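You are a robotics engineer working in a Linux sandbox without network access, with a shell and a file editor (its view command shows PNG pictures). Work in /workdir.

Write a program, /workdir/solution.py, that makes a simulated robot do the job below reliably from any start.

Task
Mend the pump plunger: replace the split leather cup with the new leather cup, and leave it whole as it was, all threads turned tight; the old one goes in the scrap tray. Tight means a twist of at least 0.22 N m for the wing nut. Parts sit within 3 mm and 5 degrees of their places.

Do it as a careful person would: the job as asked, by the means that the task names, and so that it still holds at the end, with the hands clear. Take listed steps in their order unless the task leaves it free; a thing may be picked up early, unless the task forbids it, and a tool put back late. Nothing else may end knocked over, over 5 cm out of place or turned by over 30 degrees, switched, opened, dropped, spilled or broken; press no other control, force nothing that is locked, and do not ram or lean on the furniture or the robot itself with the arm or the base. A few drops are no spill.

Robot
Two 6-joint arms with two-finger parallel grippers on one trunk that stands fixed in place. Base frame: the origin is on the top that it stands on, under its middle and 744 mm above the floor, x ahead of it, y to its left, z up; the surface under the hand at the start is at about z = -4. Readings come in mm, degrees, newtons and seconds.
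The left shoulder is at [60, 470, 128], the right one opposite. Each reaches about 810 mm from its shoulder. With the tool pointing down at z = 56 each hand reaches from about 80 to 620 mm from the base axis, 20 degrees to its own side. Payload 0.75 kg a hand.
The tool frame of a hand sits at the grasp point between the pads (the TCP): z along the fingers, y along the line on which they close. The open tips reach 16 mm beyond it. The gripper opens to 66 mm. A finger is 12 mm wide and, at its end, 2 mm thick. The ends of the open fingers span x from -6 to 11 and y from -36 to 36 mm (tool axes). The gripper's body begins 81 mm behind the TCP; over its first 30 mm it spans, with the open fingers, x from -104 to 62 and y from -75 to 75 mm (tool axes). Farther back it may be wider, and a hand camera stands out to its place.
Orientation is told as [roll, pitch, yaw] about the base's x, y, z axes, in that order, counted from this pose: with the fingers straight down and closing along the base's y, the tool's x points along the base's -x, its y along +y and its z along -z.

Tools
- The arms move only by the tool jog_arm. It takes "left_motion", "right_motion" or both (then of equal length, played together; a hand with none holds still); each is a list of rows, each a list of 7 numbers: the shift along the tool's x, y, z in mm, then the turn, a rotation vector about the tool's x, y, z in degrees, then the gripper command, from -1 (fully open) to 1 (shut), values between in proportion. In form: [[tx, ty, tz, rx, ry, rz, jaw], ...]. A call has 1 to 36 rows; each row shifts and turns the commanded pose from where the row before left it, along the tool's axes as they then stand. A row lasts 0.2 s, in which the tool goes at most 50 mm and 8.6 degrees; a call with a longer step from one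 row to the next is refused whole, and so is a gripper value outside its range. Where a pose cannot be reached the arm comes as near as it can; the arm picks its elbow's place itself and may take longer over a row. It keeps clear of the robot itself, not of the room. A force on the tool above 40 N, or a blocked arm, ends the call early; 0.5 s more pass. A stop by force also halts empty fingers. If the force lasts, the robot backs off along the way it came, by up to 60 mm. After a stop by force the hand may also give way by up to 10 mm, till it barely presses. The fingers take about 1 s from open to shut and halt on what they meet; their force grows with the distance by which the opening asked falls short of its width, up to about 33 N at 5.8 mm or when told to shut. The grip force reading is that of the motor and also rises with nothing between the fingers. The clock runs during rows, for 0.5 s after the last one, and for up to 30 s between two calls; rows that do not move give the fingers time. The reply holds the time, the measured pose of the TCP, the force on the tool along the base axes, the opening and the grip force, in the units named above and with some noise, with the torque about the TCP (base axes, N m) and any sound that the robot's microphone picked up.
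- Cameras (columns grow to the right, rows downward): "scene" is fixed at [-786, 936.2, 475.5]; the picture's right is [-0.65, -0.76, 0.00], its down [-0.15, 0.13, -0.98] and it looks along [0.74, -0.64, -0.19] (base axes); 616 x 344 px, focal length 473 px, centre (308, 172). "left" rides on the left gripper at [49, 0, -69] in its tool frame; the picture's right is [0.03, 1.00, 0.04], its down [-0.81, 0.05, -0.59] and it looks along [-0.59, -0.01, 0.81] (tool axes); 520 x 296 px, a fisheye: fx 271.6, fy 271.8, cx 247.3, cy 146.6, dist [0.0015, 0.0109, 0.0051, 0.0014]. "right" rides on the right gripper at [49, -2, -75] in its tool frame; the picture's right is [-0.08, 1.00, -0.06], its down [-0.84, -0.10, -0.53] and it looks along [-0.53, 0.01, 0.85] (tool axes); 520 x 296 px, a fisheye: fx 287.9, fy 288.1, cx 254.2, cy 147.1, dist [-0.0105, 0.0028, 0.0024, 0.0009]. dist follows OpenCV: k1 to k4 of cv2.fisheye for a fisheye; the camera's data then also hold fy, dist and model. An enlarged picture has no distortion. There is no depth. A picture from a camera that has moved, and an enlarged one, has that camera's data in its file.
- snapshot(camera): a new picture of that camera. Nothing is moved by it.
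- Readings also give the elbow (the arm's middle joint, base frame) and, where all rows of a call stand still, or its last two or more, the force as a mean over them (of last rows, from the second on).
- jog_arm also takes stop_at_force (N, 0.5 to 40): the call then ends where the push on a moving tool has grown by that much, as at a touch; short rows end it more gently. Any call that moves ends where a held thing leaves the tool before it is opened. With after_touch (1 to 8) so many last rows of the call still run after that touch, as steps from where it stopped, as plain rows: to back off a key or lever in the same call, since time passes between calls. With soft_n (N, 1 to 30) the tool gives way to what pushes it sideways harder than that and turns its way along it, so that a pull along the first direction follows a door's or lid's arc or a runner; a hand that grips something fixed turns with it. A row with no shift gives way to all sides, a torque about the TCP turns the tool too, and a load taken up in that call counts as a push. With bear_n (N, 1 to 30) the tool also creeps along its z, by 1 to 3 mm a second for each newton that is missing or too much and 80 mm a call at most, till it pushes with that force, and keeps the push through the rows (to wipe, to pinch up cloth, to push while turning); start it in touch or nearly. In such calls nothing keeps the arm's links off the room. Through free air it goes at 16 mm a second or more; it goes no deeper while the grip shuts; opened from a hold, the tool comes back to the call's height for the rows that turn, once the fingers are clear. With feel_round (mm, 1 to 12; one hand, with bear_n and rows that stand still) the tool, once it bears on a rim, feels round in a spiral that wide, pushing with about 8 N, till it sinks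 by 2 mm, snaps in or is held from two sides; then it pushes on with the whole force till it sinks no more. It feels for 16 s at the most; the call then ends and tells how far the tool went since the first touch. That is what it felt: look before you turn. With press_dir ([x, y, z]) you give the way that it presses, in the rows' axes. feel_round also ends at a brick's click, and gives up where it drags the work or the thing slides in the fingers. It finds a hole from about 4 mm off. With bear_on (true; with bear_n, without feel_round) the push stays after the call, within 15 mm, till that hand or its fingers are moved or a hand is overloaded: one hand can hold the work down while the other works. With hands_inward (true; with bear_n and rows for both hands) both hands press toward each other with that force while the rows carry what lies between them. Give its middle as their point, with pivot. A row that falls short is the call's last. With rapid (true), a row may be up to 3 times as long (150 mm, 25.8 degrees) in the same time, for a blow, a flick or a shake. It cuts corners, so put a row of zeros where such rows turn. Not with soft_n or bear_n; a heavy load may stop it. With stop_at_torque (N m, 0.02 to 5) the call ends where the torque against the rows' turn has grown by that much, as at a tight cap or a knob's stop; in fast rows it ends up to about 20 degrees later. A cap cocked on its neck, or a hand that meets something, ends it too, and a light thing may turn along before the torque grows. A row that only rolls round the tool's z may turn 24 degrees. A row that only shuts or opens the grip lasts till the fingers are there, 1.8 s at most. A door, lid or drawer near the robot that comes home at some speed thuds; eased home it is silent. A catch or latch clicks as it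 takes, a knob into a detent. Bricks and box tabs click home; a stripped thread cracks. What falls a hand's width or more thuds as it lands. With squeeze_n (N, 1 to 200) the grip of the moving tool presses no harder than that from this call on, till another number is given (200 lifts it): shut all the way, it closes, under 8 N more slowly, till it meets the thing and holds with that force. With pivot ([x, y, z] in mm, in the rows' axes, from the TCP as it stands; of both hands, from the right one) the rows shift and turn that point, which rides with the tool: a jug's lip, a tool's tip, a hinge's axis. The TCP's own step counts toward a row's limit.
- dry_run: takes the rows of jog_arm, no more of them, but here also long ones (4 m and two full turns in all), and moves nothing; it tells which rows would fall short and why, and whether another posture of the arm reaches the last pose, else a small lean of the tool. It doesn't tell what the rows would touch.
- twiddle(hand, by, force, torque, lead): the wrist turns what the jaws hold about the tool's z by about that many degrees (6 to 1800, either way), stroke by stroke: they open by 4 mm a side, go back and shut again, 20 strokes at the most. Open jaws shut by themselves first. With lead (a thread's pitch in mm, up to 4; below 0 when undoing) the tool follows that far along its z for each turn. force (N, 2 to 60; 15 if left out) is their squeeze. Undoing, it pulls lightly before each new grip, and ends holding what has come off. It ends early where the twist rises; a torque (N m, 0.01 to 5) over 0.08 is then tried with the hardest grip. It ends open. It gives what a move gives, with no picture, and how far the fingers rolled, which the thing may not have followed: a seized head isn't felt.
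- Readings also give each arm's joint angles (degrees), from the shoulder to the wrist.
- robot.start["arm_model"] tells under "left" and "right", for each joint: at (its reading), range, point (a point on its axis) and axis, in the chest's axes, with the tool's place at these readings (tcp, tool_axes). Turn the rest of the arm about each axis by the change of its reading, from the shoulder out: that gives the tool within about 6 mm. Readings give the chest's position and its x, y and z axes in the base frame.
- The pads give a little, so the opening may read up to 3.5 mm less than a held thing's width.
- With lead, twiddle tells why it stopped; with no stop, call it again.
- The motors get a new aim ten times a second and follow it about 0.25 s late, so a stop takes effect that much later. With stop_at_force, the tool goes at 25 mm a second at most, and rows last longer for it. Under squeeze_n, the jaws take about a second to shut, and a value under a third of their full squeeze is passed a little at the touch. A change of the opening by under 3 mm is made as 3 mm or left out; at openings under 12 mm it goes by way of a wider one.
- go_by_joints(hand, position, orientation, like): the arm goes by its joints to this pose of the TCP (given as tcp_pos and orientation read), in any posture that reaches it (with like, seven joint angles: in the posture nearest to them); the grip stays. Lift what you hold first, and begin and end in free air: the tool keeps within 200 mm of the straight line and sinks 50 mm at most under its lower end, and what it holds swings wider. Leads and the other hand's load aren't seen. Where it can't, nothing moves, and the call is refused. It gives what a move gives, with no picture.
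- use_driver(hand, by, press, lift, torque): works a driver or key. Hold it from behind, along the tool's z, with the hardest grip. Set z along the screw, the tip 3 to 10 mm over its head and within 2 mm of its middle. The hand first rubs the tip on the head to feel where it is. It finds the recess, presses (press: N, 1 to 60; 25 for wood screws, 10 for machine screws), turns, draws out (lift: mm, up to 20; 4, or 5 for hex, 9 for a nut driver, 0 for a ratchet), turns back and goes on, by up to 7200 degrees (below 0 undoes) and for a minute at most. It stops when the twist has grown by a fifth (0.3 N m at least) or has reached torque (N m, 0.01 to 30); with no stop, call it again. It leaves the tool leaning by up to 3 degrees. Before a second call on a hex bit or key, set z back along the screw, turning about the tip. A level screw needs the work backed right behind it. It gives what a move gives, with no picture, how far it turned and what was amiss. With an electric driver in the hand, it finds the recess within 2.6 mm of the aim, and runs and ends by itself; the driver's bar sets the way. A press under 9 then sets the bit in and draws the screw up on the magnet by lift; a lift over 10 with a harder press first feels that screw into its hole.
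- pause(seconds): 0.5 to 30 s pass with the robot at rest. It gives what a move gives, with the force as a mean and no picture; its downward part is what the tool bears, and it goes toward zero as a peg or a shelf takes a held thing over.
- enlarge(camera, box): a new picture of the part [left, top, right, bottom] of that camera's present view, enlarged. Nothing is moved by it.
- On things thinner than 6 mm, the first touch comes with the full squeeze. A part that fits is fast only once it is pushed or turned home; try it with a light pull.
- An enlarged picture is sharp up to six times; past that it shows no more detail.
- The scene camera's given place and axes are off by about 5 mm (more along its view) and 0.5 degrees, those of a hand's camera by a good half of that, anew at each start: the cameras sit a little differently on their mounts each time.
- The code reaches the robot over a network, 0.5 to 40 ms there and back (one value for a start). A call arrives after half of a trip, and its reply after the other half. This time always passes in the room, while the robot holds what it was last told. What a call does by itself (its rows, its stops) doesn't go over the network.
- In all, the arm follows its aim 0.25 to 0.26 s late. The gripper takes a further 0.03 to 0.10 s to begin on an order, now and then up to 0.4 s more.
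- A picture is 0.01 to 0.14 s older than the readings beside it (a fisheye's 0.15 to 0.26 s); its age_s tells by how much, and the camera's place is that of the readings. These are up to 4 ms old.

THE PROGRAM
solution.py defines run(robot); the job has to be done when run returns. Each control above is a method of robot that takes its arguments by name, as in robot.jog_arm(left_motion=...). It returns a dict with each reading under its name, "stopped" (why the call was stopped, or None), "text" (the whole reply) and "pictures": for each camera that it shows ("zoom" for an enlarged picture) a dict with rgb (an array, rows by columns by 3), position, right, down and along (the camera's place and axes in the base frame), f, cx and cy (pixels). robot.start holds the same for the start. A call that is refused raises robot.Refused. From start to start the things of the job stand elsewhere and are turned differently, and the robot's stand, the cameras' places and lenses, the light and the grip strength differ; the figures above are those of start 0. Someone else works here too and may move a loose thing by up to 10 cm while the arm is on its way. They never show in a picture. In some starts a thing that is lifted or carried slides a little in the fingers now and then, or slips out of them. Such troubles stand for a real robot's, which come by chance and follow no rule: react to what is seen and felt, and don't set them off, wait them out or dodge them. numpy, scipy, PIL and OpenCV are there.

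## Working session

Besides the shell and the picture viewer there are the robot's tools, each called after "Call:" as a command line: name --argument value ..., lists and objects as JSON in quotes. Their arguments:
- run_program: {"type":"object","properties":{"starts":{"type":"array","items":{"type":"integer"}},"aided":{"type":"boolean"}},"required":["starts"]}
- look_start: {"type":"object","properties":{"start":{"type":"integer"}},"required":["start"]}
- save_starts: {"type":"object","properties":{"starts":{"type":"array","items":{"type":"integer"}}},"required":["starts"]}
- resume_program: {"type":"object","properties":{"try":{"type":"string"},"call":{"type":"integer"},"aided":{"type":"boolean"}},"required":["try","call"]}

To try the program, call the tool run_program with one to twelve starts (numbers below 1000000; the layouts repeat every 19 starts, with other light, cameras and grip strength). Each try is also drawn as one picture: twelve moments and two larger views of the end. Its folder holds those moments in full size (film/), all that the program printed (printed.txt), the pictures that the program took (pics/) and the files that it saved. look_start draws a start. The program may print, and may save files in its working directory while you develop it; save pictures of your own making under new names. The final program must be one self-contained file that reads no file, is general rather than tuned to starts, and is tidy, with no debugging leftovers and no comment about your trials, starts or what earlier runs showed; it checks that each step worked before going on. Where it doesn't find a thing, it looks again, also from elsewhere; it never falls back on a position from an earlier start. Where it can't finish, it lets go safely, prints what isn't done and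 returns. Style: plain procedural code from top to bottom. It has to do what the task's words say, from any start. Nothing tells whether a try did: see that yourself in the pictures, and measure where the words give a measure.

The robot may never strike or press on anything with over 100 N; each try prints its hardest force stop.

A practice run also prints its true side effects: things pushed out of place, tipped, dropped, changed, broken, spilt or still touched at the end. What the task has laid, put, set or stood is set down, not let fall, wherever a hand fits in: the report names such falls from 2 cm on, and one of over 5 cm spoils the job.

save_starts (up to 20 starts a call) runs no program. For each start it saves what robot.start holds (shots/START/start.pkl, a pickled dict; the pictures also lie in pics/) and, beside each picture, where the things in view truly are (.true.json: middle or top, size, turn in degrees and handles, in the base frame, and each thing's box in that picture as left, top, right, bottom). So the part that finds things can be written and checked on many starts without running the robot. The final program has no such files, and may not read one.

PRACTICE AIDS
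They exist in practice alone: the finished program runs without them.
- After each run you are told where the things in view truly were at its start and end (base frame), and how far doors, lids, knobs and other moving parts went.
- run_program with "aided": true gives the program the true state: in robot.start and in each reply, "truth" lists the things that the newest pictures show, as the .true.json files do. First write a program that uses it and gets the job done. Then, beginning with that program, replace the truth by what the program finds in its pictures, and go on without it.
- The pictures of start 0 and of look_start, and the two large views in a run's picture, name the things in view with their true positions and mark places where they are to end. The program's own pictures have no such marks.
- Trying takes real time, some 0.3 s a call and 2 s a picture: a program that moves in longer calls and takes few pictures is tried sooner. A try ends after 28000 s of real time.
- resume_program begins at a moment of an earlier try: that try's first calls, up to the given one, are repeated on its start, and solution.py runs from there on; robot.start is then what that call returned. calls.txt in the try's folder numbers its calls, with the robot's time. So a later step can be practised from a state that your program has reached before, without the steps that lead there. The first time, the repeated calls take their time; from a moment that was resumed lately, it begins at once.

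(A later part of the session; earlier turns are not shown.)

```bash
cd /workdir && cat src/4_parts.py src/5_survey.py src/6_plan.py
```

```text
# ---------------------------------------------------------------- the parts' shapes

# Half cross-sections as (radius, height) and seats above the bench, for a plunger of the usual size.
SECTIONS = dict(
    cup=[(28.5, 0), (27.7, 15), (10.45, 16.1), (10.45, 12.7), (25.5, 12.7), (26, 0)],
    spacer=[(23.2, 0.3), (23.2, 16.8), (22.2, 18), (10.55, 18), (10.55, 0)],
    follower=[(26.1, 0), (26.1, 6.3), (25, 7.6), (17, 7.6), (17, 14.8), (16.4, 15.9), (10.6, 15.9), (10.6, 0)],
    collar=[(14.1, 0.1), (14.1, 8), (13.5, 8.7), (4.55, 8.7), (4.55, 0)],
    nut=[(9.4, 0.2), (9.4, 10.9), (8.8, 11.6), (4.35, 11.6), (4.35, 0)],
    rod=[(10, 88), (10, 135.6), (7.9, 137.8), (4, 137.8), (4, 160), (3, 161.5), (0, 161.5), (0, 88)])
WING = [(9.4, 2), (12.1, 2.3), (21, 12), (21.7, 15), (20.5, 21), (18.5, 22.3), (12, 21.2), (7.2, 11.9)]
WING_HALF = 1.9
STACK = [("cup", 88), ("spacer", 104), ("cup", 110), ("follower", 126), ("collar", 142), ("nut", 151)]
SHOULDER, NUT_SEAT, STUD_TOP, PITCH = 137.8, 151, 161.5, 1.25
TRAY = np.array([65.5, 55.5, 25.0])  # half its length, half its width, and its height


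def in_sight(view, pose, strokes):
    return strokes[sample(view.clear, project(view, carry(pose, strokes[None, :, 0])))[0] > 0] if len(strokes) else strokes


def outline_of(parts, scale, hiding=()):
    """The outline function for (name, height) parts on one axis; the hiding ones only cover the others."""
    solid = np.zeros((2, 2000, 320), np.uint8)
    for name, height in [*parts, *hiding]:
        for layer, corners in enumerate([SECTIONS[name], WING][:1 + (name == "nut")]):
            cv2.fillPoly(solid[layer], [np.int32(10 * (np.array(corners) + [0, height + 1]))], 1)
    solid = ndimage.minimum_filter(solid, (1, 4, 4))

    def outline(view, pose):
        eye = carry(np.linalg.inv(pose), view.pose[:3, 3]) / scale
        strokes = []
        for name, height in parts:
            section = np.array(SECTIONS[name]) + [0, height]
            for radius, z in section[section[:, 0] > 0]:
                angles = np.linspace(0, 2 * np.pi, int(24 + 3 * radius), endpoint=False)[:, None] + [0, 0.01]
                strokes.append(np.stack([radius * np.cos(angles), radius * np.sin(angles), z + 0 * angles], -1))
            if name == "nut":
                strokes += [trace([(face * WING_HALF, side * r, height + z) for r, z in WING]) for side in (-1, 1) for face in (-1, 1)]
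        strokes = np.concatenate(strokes)
        rays = (eye - strokes[:, :1]) / length(eye - strokes[:, :1])[..., None]
        x, y, z = np.moveaxis(strokes[:, :1] + rays * np.geomspace(0.6, 70, 60)[:, None], -1, 0)
        rows = np.clip(10 * (z + 1), 0, 1999).astype(int)
        hidden = solid[0, rows, np.minimum(10 * np.hypot(x, y), 319).astype(int)] | (
            solid[1, rows, np.minimum(10 * abs(y), 319).astype(int)] & (abs(x) < WING_HALF - 0.2))
        return in_sight(view, pose, scale * strokes[~hidden.any(1)])

    return outline


def rim_outline(size):
    """The outline function for the rim of a tray."""
    sides = np.array([[(-0.85, 1, 1), (0.85, 1, 1)], [(1, -0.85, 1), (1, 0.85, 1)]])
    strokes = np.concatenate([trace(side * size * (way, way, 1), 4) for side in sides for way in (-1, 1)])
    return lambda view, pose: in_sight(view, pose, strokes)


# ---------------------------------------------------------------- finding things

AREA = np.array([(-150, -480), (560, 480)])  # the part of the bench that the arms can work on
CELL = 1.5
# Where the left hand looks over the bench from, as x, y, z, yaw and lean; the right hand mirrors them.
STATIONS = np.array([(260, 330, 320, -40, 0), (330, 220, 310, -130, 0), (230, 110, 305, -160, -8), (130, 230, 305, -175, -8),
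                     (150, 130, 310, -70, 15), (220, 120, 305, -10, 0), (100, 220, 310, 70, 10)])


def from_above(view, grid):
    """The view's colours on a level grid, and 1 where it shows them."""
    pixels = project(view, grid)
    shown = cv2.erode(sample(view.clear, pixels), np.ones((7, 7))) * (length(grid - view.pose[:3, 3]) < 560)
    return sample(view.rgb, pixels), shown.astype(np.float32)


def bare_bench(views):
    """True for the cells of AREA where all views show the same grain at the bench's height."""
    grid = plane(*AREA, CELL, job.bench)
    total = squares = count = 0
    for view in views:
        rgb, shown = from_above(view, grid)
        grey = np.log(rgb.mean(2, dtype=np.float32) + 10)
        grain = cv2.GaussianBlur(grey, (0, 0), 0.9) - cv2.GaussianBlur(grey, (0, 0), 2.5)
        grain *= shown / np.sqrt(cv2.GaussianBlur(grain ** 2, (0, 0), 3) + 1e-6)
        total, squares, count = total + grain, squares + grain ** 2, count + shown
    return cv2.GaussianBlur(total ** 2 - squares, (0, 0), 6) > 0.33 * (cv2.GaussianBlur((count - 1) * squares, (0, 0), 6) + 0.5)


def ring_places(views, rings, area, step, count):
    """The places in the area where level circles, given as (radius, height), lie best on the views' edges."""
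    total = seen = 0
    for radius, height in rings:
        grid = plane(*area, step, height)
        x, y = np.meshgrid(*[np.arange(-int(radius / step) - 1, int(radius / step) + 2)] * 2)
        ring = np.maximum(1 - abs(np.hypot(x, y) - radius / step), 0)
        ring, twice = ring / ring.sum(), 2 * np.arctan2(y, x)
        for view in views:
            rgb, shown = from_above(view, grid)
            field = edge_field(SimpleNamespace(rgb=rgb, fields={}), 1) * shown[..., None]
            total += cv2.filter2D(field[..., 0], -1, ring * np.cos(twice)) + cv2.filter2D(field[..., 1], -1, ring * np.sin(twice))
            seen += cv2.filter2D(shown, -1, ring)
    score = total / (seen + 0.2 * len(rings) * len(views))
    peaks = ndimage.maximum_filter(score, int(20 / step)) == score
    return grid[peaks][np.argsort(-score[peaks])[:count], :2]


def on_bench(place):
    return np.r_[place[:2], job.bench]


def in_tray(point):
    return (abs(carry(np.linalg.inv(job.tray), point)) < TRAY - [10, 10, 0]).all()


def views_of(point, views):
    """Up to five of the views, the nearest ones that show the point."""
    showing = [view for view in views if sample(view.clear, project(view, point[None, None]))[0, 0]]
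    return sorted(showing, key=lambda view: length(view.pose[:3, 3] - point))[:5]


def best(fits):
    return max(fits, key=lambda found: found[1])


def find_plunger(views):
    """Find the foot of the plunger's axis and its rough scale; tells whether the views show it."""
    fits = []
    for scale in (0.92, 0.96, 1.0, 1.04, 1.08):
        rings = [(scale * radius, job.bench + scale * height) for radius, height in ((25.6, 133), (14, 150.5), (9.1, 163))]
        outline = outline_of(STACK[:5], scale)
        for place in ring_places(views, rings, [(-40, -330), (480, 330)], 2, 2):
            foot = on_bench(place)
            fits.append((*fit(views_of(foot + 140 * UP, views), outline, frame(foot), [5, 5, 4]), scale))
    pose, score, scale = best(fits)
    dbg("plunger", [(f[0][:3, 3].round(), round(f[1], 2), f[2]) for f in sorted(fits, key=lambda f: -f[1])])
    job.foot, job.scale = on_bench(pose[:3, 3]), scale + (pose[2, 3] - job.bench) / 140
    return score > SEEN


def reddest_box(views):
    """The pose at which a box of the tray's size stands out most in red from the bench."""
    grid = plane(*AREA, 3, job.bench + 20)
    redness = []
    for view in views:
        rgb, shown = from_above(view, grid)
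        red, green, _ = np.log(cv2.blur(rgb, (3, 3)) + 6.0).transpose(2, 0, 1)
        tint = np.ma.masked_array(red - green, shown == 0)
        redness.append(tint - np.ma.median(tint))
    redness = np.clip(np.ma.median(np.ma.array(redness), 0).filled(0), 0, None)
    fits, offsets = [], plane((-108, -108), (109, 109), 3, 0)
    for yaw in range(0, 180, 6):
        beyond = (abs(carry(frame(turn=-yaw * UP), offsets))[..., :2] - TRAY[:2]).max(-1)
        floor, rim, around = beyond < -6, abs(beyond + 1) < 5, abs(beyond - 13) < 6
        score = cv2.filter2D(redness, -1, (floor / floor.sum() + rim / rim.sum()) / 2 - around / around.sum())
        fits.append((frame(on_bench(grid.reshape(-1, 3)[score.argmax()]), yaw * UP), score.max()))
    return best(fits)[0]


def find_tray(views):
    """Find the red scrap tray, with x along its long side; tells whether the views show it."""
    rough = reddest_box(views)
    pose, score = best(fit(views_of(rough[:3, 3], views), rim_outline(TRAY + (longer, wider, 0)), rough @ frame(turn=yaw * UP), [25, 25, 0, 0, 0, 12])
                       for yaw in (0, 90) for longer in (-3, 0, 3) for wider in (-3, 0, 3))
    dbg("tray", rough[:3, 3], pose[:3, 3], round(heading(pose[:3, 0])), round(score, 2))
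    if score > SEEN:
        job.tray = pose
    return score > SEEN


def search(part, views, area):
    """Find where in the area a loose part lies on the bench; tells whether the views show it there."""
    section = job.scale * np.array(SECTIONS[part.shape])
    rings = [(radius, job.bench + height) for radius, height in section[section[:, 1] > 0.8 * section[:, 1].max()]]
    fits = [(None, 0)]
    for place in ring_places(views, rings, area, 1.2, 8):
        if all(length(place - known.pose[:2, 3]) > 20 for known in job.parts if known is not part):
            for yaw in range(0, 180, 20) if part.shape == "nut" else [0]:
                fits.append(fit(views_of(on_bench(place), views), outline_of([(part.shape, 0)], job.scale), frame(on_bench(place), yaw * UP), [5, 5, 6, 0, 0, 18 * (part.shape == "nut")]))
    pose, score = best(fits)
    dbg("search", part.name, [(f[0][:3, 3].round(), round(f[1], 2)) for f in sorted(fits[1:], key=lambda f: -f[1])[:3]])
    if score > SEEN:
        part.pose, part.place = pose, "bench"
    return score > SEEN


# ---------------------------------------------------------------- where a hand fits in

REACH = 582.0  # from the shoulder to the wrist, with the elbow still a little bent
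LEANS = (0, 15, 30, 40)
HAND = np.array([(x, side * y, z) for side in (-1, 1) for x, y, z in [
    (-3, 36, 14), (9, 36, 14), (-7, 42, 0), (12, 42, 0), (-16, 54, -34), (20, 54, -34), (62, 18, -66), (42, 18, -66),
    (-104, 22, -95), (-70, 22, -95), *[(x, y, -81) for x in (-30, 0, 30) for y in (15, 45, 75)]]], float)
GRIP_HEIGHT = dict(cup=8.5, spacer=10, follower=13.5, collar=7, nut=10)  # of the spot 4 mm behind the fingertips
GRIP_WIDTH = dict(cup=56, spacer=46, follower=33.2, collar=27, nut=42.5)


def leaning(at, yaw, lean):
    return pointing_down(at, yaw) @ frame(turn=(0, -lean, 0))


def station(arm, x, y, z, yaw, lean):
    return leaning((x, y * arm.side, z), yaw * arm.side, lean)


def facing(arm, point):
    return heading(point - arm.points[0])


def grasp(shape, at, yaw, lean):
    """The tool's pose for holding a part that stands at a place."""
    return leaning(at + GRIP_HEIGHT[shape] * job.scale * UP, yaw, lean) @ frame((-2.0 * (shape != "nut"), 0, 4 - TIP))


def obstacles(but):
    """Upright cylinders (x, y, radius, height) round all that is known to stand on the bench."""
    found = [(0, 0, 52, 400), (*job.foot[:2], 68, 65), (*job.foot[:2], 12, 178), *job.clutter]
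    found += [(*job.foot[:2], 31, (part.seat + 22) * job.scale) for part in job.parts if part.place == "rod"]
    found += [(*arm.points[0, :2], 70, 180) for arm in job.arms]
    found += [(*carry(job.tray, (x, y, 0))[:2], 42, 27) for x in (-36, 36) for y in (-24, 24)]
    found += [(*part.pose[:2, 3], 31, 25) for part in job.parts if part is not but and part.place == "bench"]
    return np.array(found)


def bare_radius(points):
    """How far the bare bench reaches round each point; below zero where there is none."""
    cells = (points[..., :2] - AREA[0]) / CELL
    return ndimage.map_coordinates(job.bare, [cells[..., 1], cells[..., 0]], order=0, mode="nearest")


def clearance(points, but):
    """The room round each point. What is neither bare bench nor a known thing is taken to rise steeply."""
    height = points[..., 2] - job.bench
    room = bare_radius(points) + height / 3
    for x, y, radius, top in obstacles(but):
        room = np.minimum(room, np.maximum(np.hypot(points[..., 0] - x, points[..., 1] - y) - radius, height - top))
    return room


def approaches(arm, part, places, lean):
    """For each place, the room that the arm has at its best yaw to hold the part there, and that yaw."""
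    places, yaws, rooms, merits = np.atleast_2d(places), np.arange(0, 360, 15), [], []
    if part.shape == "nut" and part.place == "bench" and length(places[0] - part.pose[:3, 3]) == 0:
        yaws = heading(part.pose[:3, 0]) + np.array([0, 180])
    for yaw in yaws:
        pose = grasp(part.shape, 0 * UP, yaw, lean)
        wrists = places + carry(pose, -WRIST * UP)
        spans = wrists - arm.points[1]
        forearm = wrists[:, None] - spans[:, None] * np.linspace(0, 0.3, 5)[:, None] * [1, 1, 0]
        room = np.minimum(clearance(places[:, None] + carry(pose, HAND), part).min(1), clearance(forearm, part).min(1) - 32)
        roll = abs(wrap(heading(spans.T) - yaw))
        rooms.append(np.where((length(spans) < REACH) & (length(spans[:, :2]) > 140) & (roll < 150), room, -1000))
        merits.append(np.minimum(rooms[-1], 25) - roll / (10 if lean else 30))
    choice = np.argmax(merits, 0)
    return np.array(rooms)[choice, np.arange(len(places))], yaws[choice]


def free_place(part, hands):
    """A place on the bare bench, near the plunger, where each of the (arm, lean) can hold the part; and the room there."""
    places = plane(*AREA, 14, job.bench).reshape(-1, 3)
    around = np.minimum(clearance(places, part), length(places - job.foot) - 90) - 36
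    plates = np.min([abs(places - arm.points[0])[:, :2].max(1) for arm in job.arms], 0)
    usable = (around > 0) & (plates > 145)
    places, room = places[usable], around[usable] + 8
    if not len(places):
        raise Stuck("there is no room on the bench for the " + part.name)
    for arm, lean in hands:
        room = np.minimum(room, approaches(arm, part, places, lean)[0])
    choice = np.argmax(np.minimum(room, 26) - length(places - job.foot) / 60 - length(places - hands[0][0].points[0]) / 80)
    return places[choice], room[choice]
```

```bash
cd /workdir && cat src/7_hands.py
```

```text
# ---------------------------------------------------------------- moving about

CARRY_HEIGHT = 232.0  # of the TCP above the bench
HAND_DOWN = (20, -18, 92, 0, 107, 0)  # joint angles of an arm that waits at its own side
HAND_LEVEL = (35, -20, 130, 0, -35, 0)


def raised(pose, by):
    return frame(by * UP) @ pose


def aloft(arm, pose):
    """The pose at carrying height above this one, leaning outward as far as the arm's reach calls for."""
    pose = raised(pose, job.bench + CARRY_HEIGHT - pose[2, 3])
    outward = frame(turn=carry(frame(turn=facing(arm, pose[:3, 3]) * UP), (0, -2, 0)))[:3, :3]
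    for _ in range(30):
        if length(carry(pose, -WRIST * UP) - arm.points[1]) > REACH + 5:
            pose[:3, :3] = outward @ pose[:3, :3]
    return pose


def rise(arm):
    """Go up to the carrying height; beside the plunger in small steps."""
    now = true_pose(arm)
    if length(now[:2, 3] - job.foot[:2]) < 20 and now[2, 3] < on_rod(STUD_TOP)[2] + TIP:
        creep(arm, raised(now, on_rod(STUD_TOP)[2] + 35 - now[2, 3]), 6, 20)
    if now[2, 3] < job.bench + 50:
        move(arm, raised(now, 45), 12, 15)
    if true_pose(arm)[2, 3] < job.bench + CARRY_HEIGHT - 15:
        move(arm, aloft(arm, now), 12)


def travel(arm, goal, within=3.0):
    """Go to a pose by way of the carrying height."""
    miss = difference(goal, true_pose(arm))
    if length(miss[:2]) > 15 or length(miss[3:]) > 20:
        rise(arm)
        if goal[2, 3] < job.bench + CARRY_HEIGHT - 5:
            move(arm, aloft(arm, goal), 8)
    if true_pose(arm)[2, 3] > goal[2, 3] + 40:
        move(arm, raised(goal, 12), 12, 25)
    if not move(arm, goal, within, 20):
        raise Stuck(f"the {arm.name} hand does not get to where it has to")


def park(arm):
    travel(arm, station(arm, 275, 400, 320, -20, 0), 12)


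def use(arm):
    """Make way for an arm."""
    park(other(arm))
    return arm


def creep(arm, goal, step, push=5.0, play=0.0):
    """Go straight up or down to goal in small steps, holding its line to within play.

    Ends early where the force against the way exceeds the joints' friction by push. Tells how far short it ended.
    """
    miss, waited = difference(goal, true_pose(arm)), 0
    way = 1 if miss[2] > 0 else -1
    for _ in range(90):
        if way * miss[2] < 0.5 or waited > 10:
            break
        ahead = min(step, 0.45 * way * miss[2] + 0.5 + waited / 2)
        aside = 0.7 * miss[:2] * max(0, 1 - play / (length(miss[:2]) + 1e-6))
        shift(arm, np.r_[aside, way * ahead, 0.3 * miss[3:]])
        left, miss = miss[2], difference(goal, true_pose(arm))
        went, force = way * (left - miss[2]), -way * job.reading[arm.name + "_wrist_force"][2]
        dbg("   creep", miss, round(went, 1), job.reading[arm.name + "_wrist_force"])
        if force > np.median(arm.friction[way][-25:]) + push + 2 * (went > 0.7 * ahead):
            break
        waited = waited + 1 if went < 0.25 * ahead else 0
        if went > 2:
            arm.friction[way].append(force)
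    return way * miss[2]


def open_to(arm, opening):
    arm.jaw = max(-1.0, 1 - 2 * opening / OPENING)
    jog(arm, [np.zeros(6)] * 2)


def shut(arm, squeeze=FULL_SQUEEZE):
    arm.jaw = 1.0
    jog(arm, [np.zeros(6)] * (2 if squeeze == FULL_SQUEEZE else 14), squeeze_n=squeeze)


# ---------------------------------------------------------------- handling the parts

def width(part):
    return GRIP_WIDTH[part.shape] * job.scale


def on_rod(height):
    return job.foot + height * job.scale * UP


def part_outline(part, pose):
    rod = [("rod", (job.foot[2] - pose[2, 3]) / job.scale)] if length(pose[:2, 3] - job.foot[:2]) < 6 else []
    return outline_of([(part.shape, 0)], job.scale, rod)


def see(arm, part, pose, reach):
    """Look at a part that should be within reach of this pose; its pose, how well it fits, and the view."""
    view = look(arm, carry(pose, 8 * UP), 1.25 * max(width(part) / 2, SECTIONS[part.shape][0][0]) + reach[0])
    return (*fit([view], part_outline(part, pose), pose, [*reach, 0, 0, 12 * (part.shape == "nut")]), view)


def check_hold(arm):
    """Measure where the held part sits in the fingers."""
    part, tool = arm.held, true_pose(arm)
    pose, score, view = see(arm, part, tool @ arm.hold, [8, 2.5, 9])
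    tilted, better = fit([view], part_outline(part, pose), pose, [4, 1.5, 4, 5, 14])
    dbg("hold", part.name, carry(np.linalg.inv(tool), pose[:3, 3]), round(score, 2), "was", arm.hold[:3, 3], "tilt", turn_of(np.linalg.inv(pose) @ tilted), round(better, 2), "gap", gap(arm), round(width(part), 1))
    if better > score + 0.05:
        pose, score = tilted, better
    if score < SEEN or not -5 < gap(arm) - width(part) < 2.5:
        raise Stuck(f"the {part.name} does not sit in the fingers as it should")
    arm.hold, part.pose = np.linalg.inv(tool) @ pose, pose


def take(arm, part):
    """Count the part between the shut fingers as held."""
    tool = true_pose(arm)
    arm.held, part.place = part, "hand"
    arm.hold = np.linalg.inv(tool) @ frame(part.pose[:3, 3], yaw_of(tool) * UP)
    arm.hold[1, 3] = 0
    check_hold(arm)


def let_go(arm, place):
    part, pose = arm.held, true_pose(arm) @ arm.hold
    part.pose, part.place, arm.held = frame(pose[:3, 3], yaw_of(pose) * UP), place, None
    open_to(arm, width(part) + 12)


def holding_at(arm, at, yaw):
    """The tool's pose that stands the held part upright at a place."""
    return frame(at, yaw * UP) @ np.linalg.inv(arm.hold)


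def pick_up(arm, part, lean=0):
    room, (yaw,) = approaches(arm, part, part.pose[:3, 3], lean)
    dbg("pick_up", part.name, arm.name, part.pose[:3, 3], room, yaw, lean)
    open_to(arm, width(part) + 16)
    travel(arm, raised(grasp(part.shape, part.pose[:3, 3], yaw, lean), 32), 4)
    pose, score, _ = see(arm, part, part.pose, [12, 12, 4])
    dbg("seen", pose[:3, 3], round(score, 2))
    if score < SEEN:
        raise Stuck(f"the {part.name} is not where it was")
    part.pose = pose
    if part.shape == "nut":
        yaw += wrap(heading(pose[:3, 0]) - yaw, 180)
    if creep(arm, grasp(part.shape, pose[:3, 3], yaw, lean), 4) > 3:
        raise Stuck(f"the fingers do not get down to the {part.name}")
    shut(arm, CUP_SQUEEZE if part.shape == "cup" else FULL_SQUEEZE)
    take(arm, part)
    move(arm, raised(true_pose(arm), 30), 8, 8)
    check_hold(arm)


def set_down(arm, at, yaw, place):
    part = arm.held
    dbg("set_down", part.name, arm.name, at, yaw)
    travel(arm, holding_at(arm, at + 34 * UP, yaw), 4)
    check_hold(arm)
    short = creep(arm, holding_at(arm, at - 2 * UP, yaw), 4, 4, play=1.5)
    if short > 7:
        job.clutter.append((*at[:2], 45, 30))
        raise Stuck(f"something is in the way where the {part.name} should be laid")
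    let_go(arm, place)
    move(arm, raised(true_pose(arm), 30), 8, 8)
    pose, score, _ = see(arm, part, part.pose, [8, 8, 5])
    dbg("laid", round(short - 2, 1), pose[:3, 3], pose[:3, 3] - part.pose[:3, 3], round(score, 2))
    if score < SEEN:
        raise Stuck(f"the {part.name} does not lie where it was set down")
    part.pose = pose


def lay_aside(arm, then=()):
    """Set the held part down on a free place where each (arm, lean) of then can take it up again."""
    lean = -np.degrees(np.arcsin(arm.hold[0, 2]))
    at, room = free_place(arm.held, [(arm, lean), *then])
    dbg("free", at, room)
    set_down(arm, at, approaches(arm, arm.held, at, lean)[1][0], "bench")


def above_rod(arm):
    travel(use(arm), pointing_down(on_rod(STUD_TOP) + (TIP + 28) * UP, facing(arm, job.foot)))


def is_on_rod(arm, part):
    """Look for a part on its seat, or caught on the rod's shoulder above that."""
    above_rod(arm)
    seat = frame(on_rod(part.seat))
    perch = frame(on_rod(max(part.seat + 8, SHOULDER - 12.7 * (part.shape == "cup"))))
    pose, score, view = see(arm, part, seat, [7, 7, 9])
    pose, score = best([(pose, score), fit([view], part_outline(part, perch), perch, [9, 9, 9, 12, 12])])
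    dbg("on rod?", part.name, pose[:3, 3] - on_rod(part.seat), turn_of(pose), round(score, 2))
    if score > SEEN:
        part.pose = pose if length(pose[:3, 3] - seat[:3, 3]) > 4 else seat
    return score > SEEN


def clings(arm, cup):
    """Whether this cup has come along, stuck to the underside of the held part."""
    part = arm.held
    outline = outline_of([("cup", 0)], job.scale, [(part.shape, part.seat - cup.seat)])
    below = part.pose @ frame((cup.seat - part.seat) * job.scale * UP)
    score = fit([look(arm, part.pose[:3, 3], 45)], outline, below, [1.5] * 3)[1]
    dbg("clings?", round(score, 2))
    return score > SEEN


def hold_back(arm, cup):
    """Keep a clinging cup on the rod with the other hand, while this one lifts its part away."""
    helper, height = other(arm), 119
    yaw = facing(arm, job.foot) + 135 * arm.side  # turns this hand's camera bracket away from the other hand
    move(arm, holding_at(arm, on_rod(STUD_TOP) + 20 * UP, yaw_of(true_pose(arm))))
    move(arm, holding_at(arm, on_rod(STUD_TOP) + 20 * UP, yaw))
    creep(arm, holding_at(arm, on_rod(height + arm.held.seat - cup.seat), yaw), 2.5)
    beside = leaning(on_rod(height + 6), facing(helper, job.foot), 80) @ frame((-3, 0, -10))
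    near, far = beside @ frame(-45 * UP), raised(beside @ frame(-100 * UP), 70)
    open_to(helper, OPENING)
    swing(helper, HAND_LEVEL)
    try:
        move(helper, far, 10)
        move(helper, near, 3, 15)
        rest = [(part.shape, part.seat) for part in job.parts if part.place == "rod" and part is not cup]
        outline = outline_of([("cup", height)], job.scale, [("rod", 0), *rest])
        pose, score = fit([look(helper, on_rod(height), 55)], outline, frame(job.foot), [14, 14, 10])
        dbg("helper sees", pose[:3, 3] - job.foot, round(score, 2))
        if score > SEEN:
            move(helper, frame(pose[:3, 3] - job.foot) @ beside, 2, 4, tries=3)
            open_to(helper, width(cup) - 5)
            creep(arm, raised(true_pose(arm), 12), 3, 10, play=0.4)
    finally:
        open_to(helper, OPENING)
        move(helper, near, 8, 15)
        move(helper, far, 10)
        swing(helper, HAND_LEVEL)
        swing(helper, HAND_DOWN)


def take_off(arm, part):
    below = max((rest for rest in job.parts if rest.place == "rod" and rest is not part), key=lambda rest: rest.seat, default=None)
    open_to(arm, OPENING)
    if not is_on_rod(arm, part):
        raise Stuck(f"the {part.name} is not to be seen on the rod")
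    open_to(arm, width(part) + 12)
    if creep(arm, grasp(part.shape, part.pose[:3, 3], facing(arm, job.foot), 0), 5) > 3:
        raise Stuck(f"the fingers do not get down to the {part.name}")
    dbg("take_off", part.name)
    shut(arm)
    take(arm, part)
    for _ in range(3):
        if creep(arm, holding_at(arm, on_rod(STUD_TOP) + 12 * UP, yaw_of(true_pose(arm))), 5, 15, play=0.4) > 3:
            break
        check_hold(arm)
        if not (below and below.shape == "cup" and clings(arm, below)):
            return
        hold_back(arm, below)
    put_on(arm, part)
    raise Stuck(f"the {part.name} does not come off the rod by itself")


def lower_onto_rod(arm, seat, yaw):
    """Thread the held part on the rod, down to a seat; where it catches, try a little to each side."""
    part = arm.held
    travel(arm, holding_at(arm, on_rod(STUD_TOP) + 20 * UP, yaw))
    check_hold(arm)
    for aside in [(0, 0), (0, 0), (1.3, 0), (-1.3, 0), (0, 1.3), (0, -1.3)]:
        short = creep(arm, holding_at(arm, on_rod(seat) + (*aside, -1.5), yaw), 2.5 if seat < 140 else 1.6)
        check_hold(arm)
        dbg("put_on", part.name, round(short - 1.5, 1), part.pose[:3, 3] - on_rod(seat))
        if part.pose[2, 3] < on_rod(seat)[2] + (1.8 if part.shape == "nut" else 3.5):
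            return
        creep(arm, raised(true_pose(arm), 7), 3, 15)
    raise Stuck(f"the {part.name} does not go down the rod")


def put_on(arm, part):
    lower_onto_rod(arm, part.seat, facing(arm, job.foot))
    let_go(arm, "rod")
    creep(arm, raised(true_pose(arm), 20), 6, 15)
    part.pose, score, _ = see(arm, part, frame(on_rod(part.seat)), [3, 3, 6])
    dbg("seated", part.pose[:3, 3] - on_rod(part.seat), round(score, 2))
    if score < SEEN or part.pose[2, 3] > on_rod(part.seat)[2] + 3.5:
        raise Stuck(f"the {part.name} does not sit on its seat")
```

```bash
cd /workdir && cat src/8_nut.py src/9_run.py
```

```text
# ---------------------------------------------------------------- the plunger and its wing nut

ROLL_LIMIT = 168.0
SNUG, TIGHT = 0.25, 1.1  # N m as read at the wrist, which includes all friction


def lowered(parts, by):
    return [(name, height - by) for name, height in parts]


def measure_plunger(arm):
    """Look at the plunger from all round, for its axis and its size."""
    top, views = on_rod(NUT_SEAT), []
    for yaw, lean in ((-115, 0), (115, 0), (0, 25), (0, 0)):
        travel(arm, leaning(top + 68 * UP, facing(arm, top) + yaw, lean), 6)
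        views.append(look(arm, top - 20 * UP, 52))
    pose, reach = frame(top), 10
    for step in (0.012, 0.003):
        fits = [(*fit(views, outline_of(lowered(STACK[2:5], NUT_SEAT), scale, [("nut", 0)]), pose, [reach] * 3), scale)
                for scale in job.scale + step * np.arange(-3, 4)]
        (pose, score, job.scale), reach = best(fits), 2
    job.foot = pose[:3, 3] - NUT_SEAT * job.scale * UP
    dbg("measured", round(score, 2), job.scale, job.foot, job.bench)
    if score < 0.35 or abs(job.foot[2] - job.bench) > 7:
        raise Stuck("the plunger could not be measured")


def see_nut(arm, nut):
    """Measure the nut on its stud; tells whether it is there."""
    view = look(arm, on_rod(NUT_SEAT + 6), 40)
    seat = fit([view], outline_of(lowered(STACK[2:5], NUT_SEAT), job.scale, [("nut", 2)]), frame(on_rod(NUT_SEAT)), [3, 3, 1.5])[0]
    outline = outline_of([("nut", 0)], job.scale)
    pose, score = best(fit([view], outline, seat @ frame(5 * UP, yaw * UP), [2, 2, 9, 0, 0, 16]) for yaw in range(0, 180, 12))
    dbg("nut", seat[:3, 3] - on_rod(NUT_SEAT), pose[:3, 3] - seat[:3, 3], round(heading(pose[:3, 0]), 1), round(score, 2), "in tool", carry(np.linalg.inv(true_pose(arm)), pose[:3, 3]))
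    if score > SEEN:
        nut.pose, nut.rise = pose, (pose[2, 3] - seat[2, 3]) / job.scale
    return score > SEEN


def is_on_stud(arm, nut):
    above_rod(arm)
    return see_nut(arm, nut)


def before_stroke(arm, nut, way, behind):
    """The tool's pose round the nut, so far behind its wings, from which the wrist has room to turn it that way."""
    yaw = facing(arm, job.foot) + 0.95 * way * (ROLL_LIMIT - 92) - 0.05 * wrist_roll(arm)
    return grasp("nut", nut.pose[:3, 3], yaw + wrap(heading(nut.pose[:3, 0]) + way * behind - yaw, 180), 0)


def take_wings(arm, nut, way, by_tips):
    """Pinch the nut across its wing tips or, for more twist than that gives, put the fingers behind the wings."""
    behind = 0 if by_tips else 68
    open_to(arm, OPENING)
    roll(arm, roll_at(arm, before_stroke(arm, nut, way, behind)) - wrist_roll(arm))
    for _ in range(4):
        if not see_nut(arm, nut):
            raise Stuck("the wing nut is not on its stud")
        goal = before_stroke(arm, nut, way, behind)
        miss = difference(goal, true_pose(arm))
        if miss[2] < -8:
            move(arm, raised(goal, -miss[2]), 3)
            creep(arm, goal, 5)
        elif move(arm, goal, 1.8, tries=3) and length(miss[3:]) < 30:
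            return shut(arm) if by_tips else open_to(arm, 26 * job.scale)
    raise Stuck("the fingers do not get to the wing nut")


def stroke(arm, nut, way, by_tips):
    """Turn the nut by up to half a turn, down its stud for way 1 and up for -1; tells whether it got snug."""
    start, play = wrist_roll(arm), 0 if by_tips else 25
    angle = way * min(180 + play, ROLL_LIMIT - way * start)
    stopped = roll(arm, angle, 20 if by_tips else 8, **dict(stop_at_torque=SNUG) if way > 0 else {})
    turned = wrist_roll(arm) - start - way * play
    nut.pose, nut.rise = nut.pose @ frame(-PITCH * turned / 360 * UP, -turned * UP), nut.rise - PITCH * turned / 360
    dbg("turned", round(turned, 1), by_tips, stopped[32:60], gap(arm), job.reading[arm.name + "_torque"])
    return "torque" in stopped


def lifts_off(arm, nut):
    """Pull lightly at the pinched nut, and tell whether it comes along."""
    if abs(gap(arm) - width(nut)) > 3 or not see_nut(arm, nut):
        return False
    start = true_pose(arm)
    pulled = 6 - creep(arm, raised(start, 6), 2, 6)
    pose, score, _ = see(arm, nut, raised(nut.pose, pulled / 2), [2, 2, abs(pulled) / 2 + 3])
    dbg("pull", round(pulled, 1), pose[:3, 3] - nut.pose[:3, 3], round(score, 2))
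    if pulled > 2.5 and pose[2, 3] - nut.pose[2, 3] > pulled / 2:
        nut.pose = pose
        take(arm, nut)
        return True
    if pulled > 1:
        creep(arm, start, 2, 3)
    return False


def unscrew(arm, nut):
    if not is_on_stud(arm, nut):
        raise Stuck("the wing nut is not to be seen on its stud")
    for _ in range(30):
        by_tips = nut.rise > 1.2
        take_wings(arm, nut, -1, by_tips)
        stroke(arm, nut, -1, by_tips)
        if nut.rise > 7.8 and lifts_off(arm, nut):
            creep(arm, raised(true_pose(arm), 15), 5, 15)
            return check_hold(arm)
    raise Stuck("the wing nut does not come off")


def start_thread(arm, nut):
    """Set the held nut on the stud and turn it till a light pull shows that the thread has caught."""
    for _ in range(3):
        yaw = facing(arm, job.foot) + 155
        lower_onto_rod(arm, NUT_SEAT + 8, yaw)
        for turn in range(0, 320, 40):
            miss = difference(holding_at(arm, on_rod(NUT_SEAT), yaw - turn - 40), true_pose(arm))
            shift(arm, np.r_[0.7 * miss[:2], -0.2, 40 * read_pose(arm)[:3, 2]])
            dbg("   creep start", miss, job.reading[arm.name + "_wrist_force"], job.reading[arm.name + "_torque"])
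        arm.held, nut.place = None, "rod"
        if not lifts_off(arm, nut):
            return
    raise Stuck("the wing nut's thread does not catch")


def tighten(arm):
    """Turn the snug nut on in small steps; tells whether it got tight within the wrist's range."""
    twists = []
    while wrist_roll(arm) < ROLL_LIMIT and len(twists) < 45:
        roll(arm, 2.5, 1)
        twists.append(job.reading[arm.name + "_torque"][2])
        if twists[-1] > TIGHT or twists[-1] < max(twists) - 0.5:
            break
    dbg("tighten", twists)
    return max(twists, default=0) > 0.75 * TIGHT


def screw_on(arm, nut):
    start_thread(arm, nut)
    snug = False
    for _ in range(30):
        by_tips = nut.rise > 1.9 and not snug
        take_wings(arm, nut, 1, by_tips)
        snug = snug or stroke(arm, nut, 1, by_tips)
        if snug and nut.rise > 2.8:
            raise Stuck("the wing nut binds before it is down")
        if snug and not by_tips:
            if tighten(arm):
                return open_to(arm, OPENING)
            snug = False
    raise Stuck("the wing nut does not get tight")


# ---------------------------------------------------------------- looking over the bench

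def sweep(arm, stations):
    """Take a wide view from each of the stations, and keep it for the calibration."""
    views = []
    for place in stations:
        move(arm, station(arm, *place), 10, 45)
        views.append(look(arm, carry(true_pose(arm), (-50, 0, 300)), 250))
        add_view(views[-1])
    park(arm)
    return views


def map_bench(views):
    bare, cells = bare_bench(views), plane(*AREA, CELL, job.bench)
    for at, radius in [(job.foot, 125), (job.tray[:3, 3], 115), *[(on_bench(part.pose[:3, 3]), 55) for part in job.parts]]:
        bare |= length(cells - at) < radius
    bare = ndimage.binary_closing(bare, iterations=8)
    job.bare = CELL * (ndimage.distance_transform_edt(bare) - ndimage.distance_transform_edt(~bare))


def find_fingertips(arm, stations):
    """Find where the middle between the fingertips lies in the axes of the hand's camera."""
    fits = []
    open_to(arm, 46)
    for place in stations:
        move(arm, station(arm, *place), 10, 45)
        view = look(arm, carry(true_pose(arm), TIP * UP), 45)
        pose, score = fit([view], finger_outline, tool_of(view), [14, 14, 14, 0, 0, 2])
        fits.append((carry(np.linalg.inv(view.pose) @ pose, TIP * UP), score))
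        if score > 0.85:
            break
    open_to(arm, OPENING)
    park(arm)
    arm.tips, score = best(fits)
    if score < 0.6:
        raise Stuck(f"the {arm.name} camera does not show its fingers")


def survey(new, stations):
    """Calibrate the arms and find the plunger, the tray, the new cup and the free parts of the bench."""
    job.views, job.matches, job.parts = [], [], []
    for arm in job.arms:
        arm.errors = np.zeros(19)
        find_fingertips(arm, stations)
    views = [view for arm in job.arms for view in sweep(arm, stations)]
    calibrate()
    if not (find_plunger(views) and find_tray(views) and search(new, views, AREA)):
        raise Stuck("the plunger, the scrap tray and the new cup are not all to be seen")
    job.parts.append(new)
    map_bench(views)
    for arm in job.arms:
        places = plane((120, 150), (330, 340), 10, job.bench + 110).reshape(-1, 3)
        x, y, z = places[clearance(places * [1, arm.side, 1], None).argmax()]
        travel(arm, station(arm, x, y, z + 40, 50, 0), 10)
        sweep(arm, [(x, y, z + 40, 50, 0), (x, y, z, -40, 12), (x, y, z - 25, -110, 0), (x, y, z - 5, -170, 0), (x, y, z - 30, -60, -10)])
    calibrate()
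    job.foot[2] = job.tray[2, 3] = new.pose[2, 3] = job.bench
    job.worker = min(job.arms, key=lambda arm: length(job.foot - arm.points[0]))
    measure_plunger(job.worker)


def get_bearings(new):
    """Survey the bench; where that fails, again from other places."""
    for aside in ((0, 0, 0, 0, 0), (25, 15, 0, 28, 0), (15, 35, 10, -28, 0), (-15, 10, -15, 12, 5)):
        try:
            return survey(new, STATIONS + aside)
        except Stuck as trouble:
            print("Looking again:", trouble)
            for arm in job.arms:
                park(arm)
    raise Stuck("the work is not to be found")


def look_round(spots):
    """Look at these spots from the stations that show them, hand by hand; yields the views and the area of each spot."""
    views = [[] for _ in spots]
    for arm in sorted(job.arms, key=lambda arm: length(arm.points[0] - spots[0])):
        park(use(arm))
        for place in STATIONS:
            ahead = carry(np.linalg.inv(station(arm, *place) @ arm.mount), spots)
            for index in np.flatnonzero((abs(ahead[:, :2]) < ahead[:, 2:] * [1.1, 0.6]).all(1) & (length(ahead) < 540)):
                move(arm, station(arm, *place), 10, 45)
                views[index].append(look(arm, spots[index], 150))
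        park(arm)
        yield from ((shown, spot[:2] + [(-140,), (140,)]) for spot, shown in zip(spots, views) if shown)


def look_for(part):
    """Search the bench for a part, first round where it was last, then all over."""
    for spots in ([on_bench(part.pose[:3, 3])], plane(AREA[0] + 90, AREA[1], 195, job.bench).reshape(-1, 3)):
        if any(search(part, views, area) for views, area in look_round(spots)):
            return
    raise Stuck(f"the {part.name} is nowhere to be seen")


def look_for_tray():
    if not any(find_tray(views) for views, _ in look_round([job.tray[:3, 3]])):
        if not find_tray([view for arm in job.arms for view in sweep(use(arm), STATIONS)]):
            raise Stuck("the scrap tray is nowhere to be seen")


def find_again(part):
    """After a step has gone wrong, get the hands clear and find out where the part is now."""
    for arm in job.arms:
        if arm.held and gap(arm) > width(part) - 6 and not is_supported(arm):
            return rise(arm)
        if arm.held:
            let_go(arm, "unknown")
        elif arm.jaw > -1:
            open_to(arm, width(part) + 12)
        rise(arm)
    dbg("find_again", part.name, part.pose[:3, 3])
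    if length(part.pose[:2, 3] - job.foot[:2]) < 40 and (is_on_stud if part.shape == "nut" else is_on_rod)(job.worker, part):
        part.place = "rod"
    else:
        look_for(part)


def is_supported(arm):
    """Whether the held part stands on the bench or its seat, so that it may be let go."""
    at = carry(true_pose(arm), arm.hold[:3, 3])
    return at[2] < (on_rod(arm.held.seat)[2] if length(at[:2] - job.foot[:2]) < 6 else job.bench) + 9


# ---------------------------------------------------------------- the job

def fetch(arm, part):
    """Get a part from the bench into this arm's hand, by way of a better place where that is needed."""
    if approaches(arm, part, part.pose[:3, 3], 0)[0] < 10:
        first, lean = best_hand(part, [(arm, 0)])
        if first is not arm or lean:
            pick_up(use(first), part, lean)
            lay_aside(first, [(arm, 0)])
    pick_up(use(arm), part)


def best_hand(part, then):
    """The arm and lean that have the most room to pick up a part and lay it where the next hand can take it."""
    ways = [((arm, lean), min(room, free_place(part, [(arm, lean), *then])[1], 20) - lean / 5)
            for arm in job.arms for lean in LEANS for room in approaches(arm, part, part.pose[:3, 3], lean)[0] if room > -100]
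    if not ways:
        raise Stuck(f"the {part.name} lies out of reach")
    return best(ways)[0]


def scrap(part):
    floor = job.tray[:3, 3] + 4 * UP
    ways = [(arm, lean) for arm in job.arms for lean in LEANS if approaches(arm, part, floor + 30 * UP, lean)[0] > 0]
    dbg("scrap ways", [(w[0].name, w[1]) for w in ways])
    if not ways:
        raise Stuck("the scrap tray is out of reach")
    arm, lean = max(ways, key=lambda way: min(free_place(part, [(job.worker, 0), way])[1], 20) - way[1] / 5 + 20 * (way[0] is job.worker and not way[1]))
    if part.place != "hand" and approaches(arm, part, part.pose[:3, 3], lean)[0] < 10:
        fetch(job.worker, part)
    if part.place == "hand" and (arm is not job.worker or lean):
        lay_aside(job.worker, [(arm, lean)])
    if part.place != "hand":
        pick_up(use(arm), part, lean)
    set_down(arm, floor, approaches(arm, part, floor + 30 * UP, lean)[1][0], "tray")
    look_for_tray()
    if not in_tray(part.pose[:3, 3]):
        raise Stuck(f"the {part.name} lies beside the tray")


def bring(part, place):
    """Bring a part to the bench, the tray or the rod, starting over from wherever it is after a mishap."""
    worker = job.worker
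    for _ in range(8):
        try:
            for arm in job.arms:
                if arm.held:
                    lay_aside(arm, [(worker, 0)])
            if part.place == "rod":
                (unscrew if part.shape == "nut" else take_off)(worker, part)
            if place == "tray":
                scrap(part)
            elif place == "rod":
                if not worker.held:
                    fetch(worker, part)
                stage("fit" + part.name.split()[0]) if part.shape == "nut" else None
                (screw_on if part.shape == "nut" else put_on)(worker, part)
            elif worker.held:
                lay_aside(worker)
            return
        except Stuck as mishap:
            print("Starting over:", mishap)
            dbg("MISHAP", part.name, place, mishap)
            stage("mishap%d" % Spy.n)
            find_again(part)
            if place == "tray":
                look_for_tray()
    raise Stuck(f"the {part.name} does not get to the {place}")


def shade(view, cup):
    """How light the top of a cup is in a view."""
    spots = [carry(frame(turn=yaw * UP), (20, 0, 15.5)) for yaw in range(0, 360, 6)]
    pixels = project(view, carry(cup.pose, job.scale * np.array([spots])))
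    return np.median(sample(view.rgb, pixels)[sample(view.clear, pixels) > 0][:, 0])


def is_split(cup, sound_shade):
    """The split cup is blackened with wear; a sound one is as light as the new one."""
    if not is_on_rod(job.worker, cup):
        raise Stuck(f"the {cup.name} is not to be seen on the rod")
    found = shade(look(job.worker, cup.pose[:3, 3] + 15 * UP, 40), cup)
    dbg("shade", cup.name, found, sound_shade)
    return found < 0.48 * sound_shade


def mend(to_do):
    new = SimpleNamespace(name="new cup", shape="cup", seat=0)
    get_bearings(new)
    sound_shade = np.median([shade(view, new) for view in views_of(new.pose[:3, 3] + 15 * UP, job.views)])
    names = ["lower cup", "spacer", "upper cup", "follower", "collar", "wing nut"]
    stack = [SimpleNamespace(name=name, shape=shape, seat=seat, rise=0.0, place="rod", pose=frame(on_rod(seat)))
             for name, (shape, seat) in zip(names, STACK)]
    job.parts += stack
    stage("survey")
    laid_aside = []
    for part in stack[::-1]:
        if part.shape == "cup" and (part is stack[0] or is_split(part, sound_shade)):
            break
        bring(part, "bench")
        laid_aside.insert(0, part)
    bring(part, "tray")
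    to_do.pop(0)
    new.seat = part.seat
    for part in [new, *laid_aside[:-1]]:
        bring(part, "rod")
    to_do.pop(0)
    bring(laid_aside[-1], "rod")
    to_do.pop(0)


def clear_away(arm):
    """Set down what the hand holds, and get it out of the way."""
    if arm.held and not is_supported(arm):
        lay_aside(arm)
    arm.held = None
    open_to(arm, OPENING)
    park(arm)


def run(robot):
    vars(job).update(robot=robot, reading=robot.start, bench=-4.0, foot=np.zeros(3), clutter=[])
    job.arms = [make_arm("left"), make_arm("right")]
    to_do = ["put the split cup in the scrap tray", "build up the plunger with the new cup", "turn the wing nut tight"]
    try:
        mend(to_do)
    except (Stuck, robot.Refused) as trouble:
        print(f"Giving up: {trouble}. Not done: {'; '.join(to_do)}.")
    for arm in job.arms:
        try:
            clear_away(arm)
        except (Stuck, robot.Refused) as trouble:
            print(f"The {arm.name} hand is not clear: {trouble}.")
```

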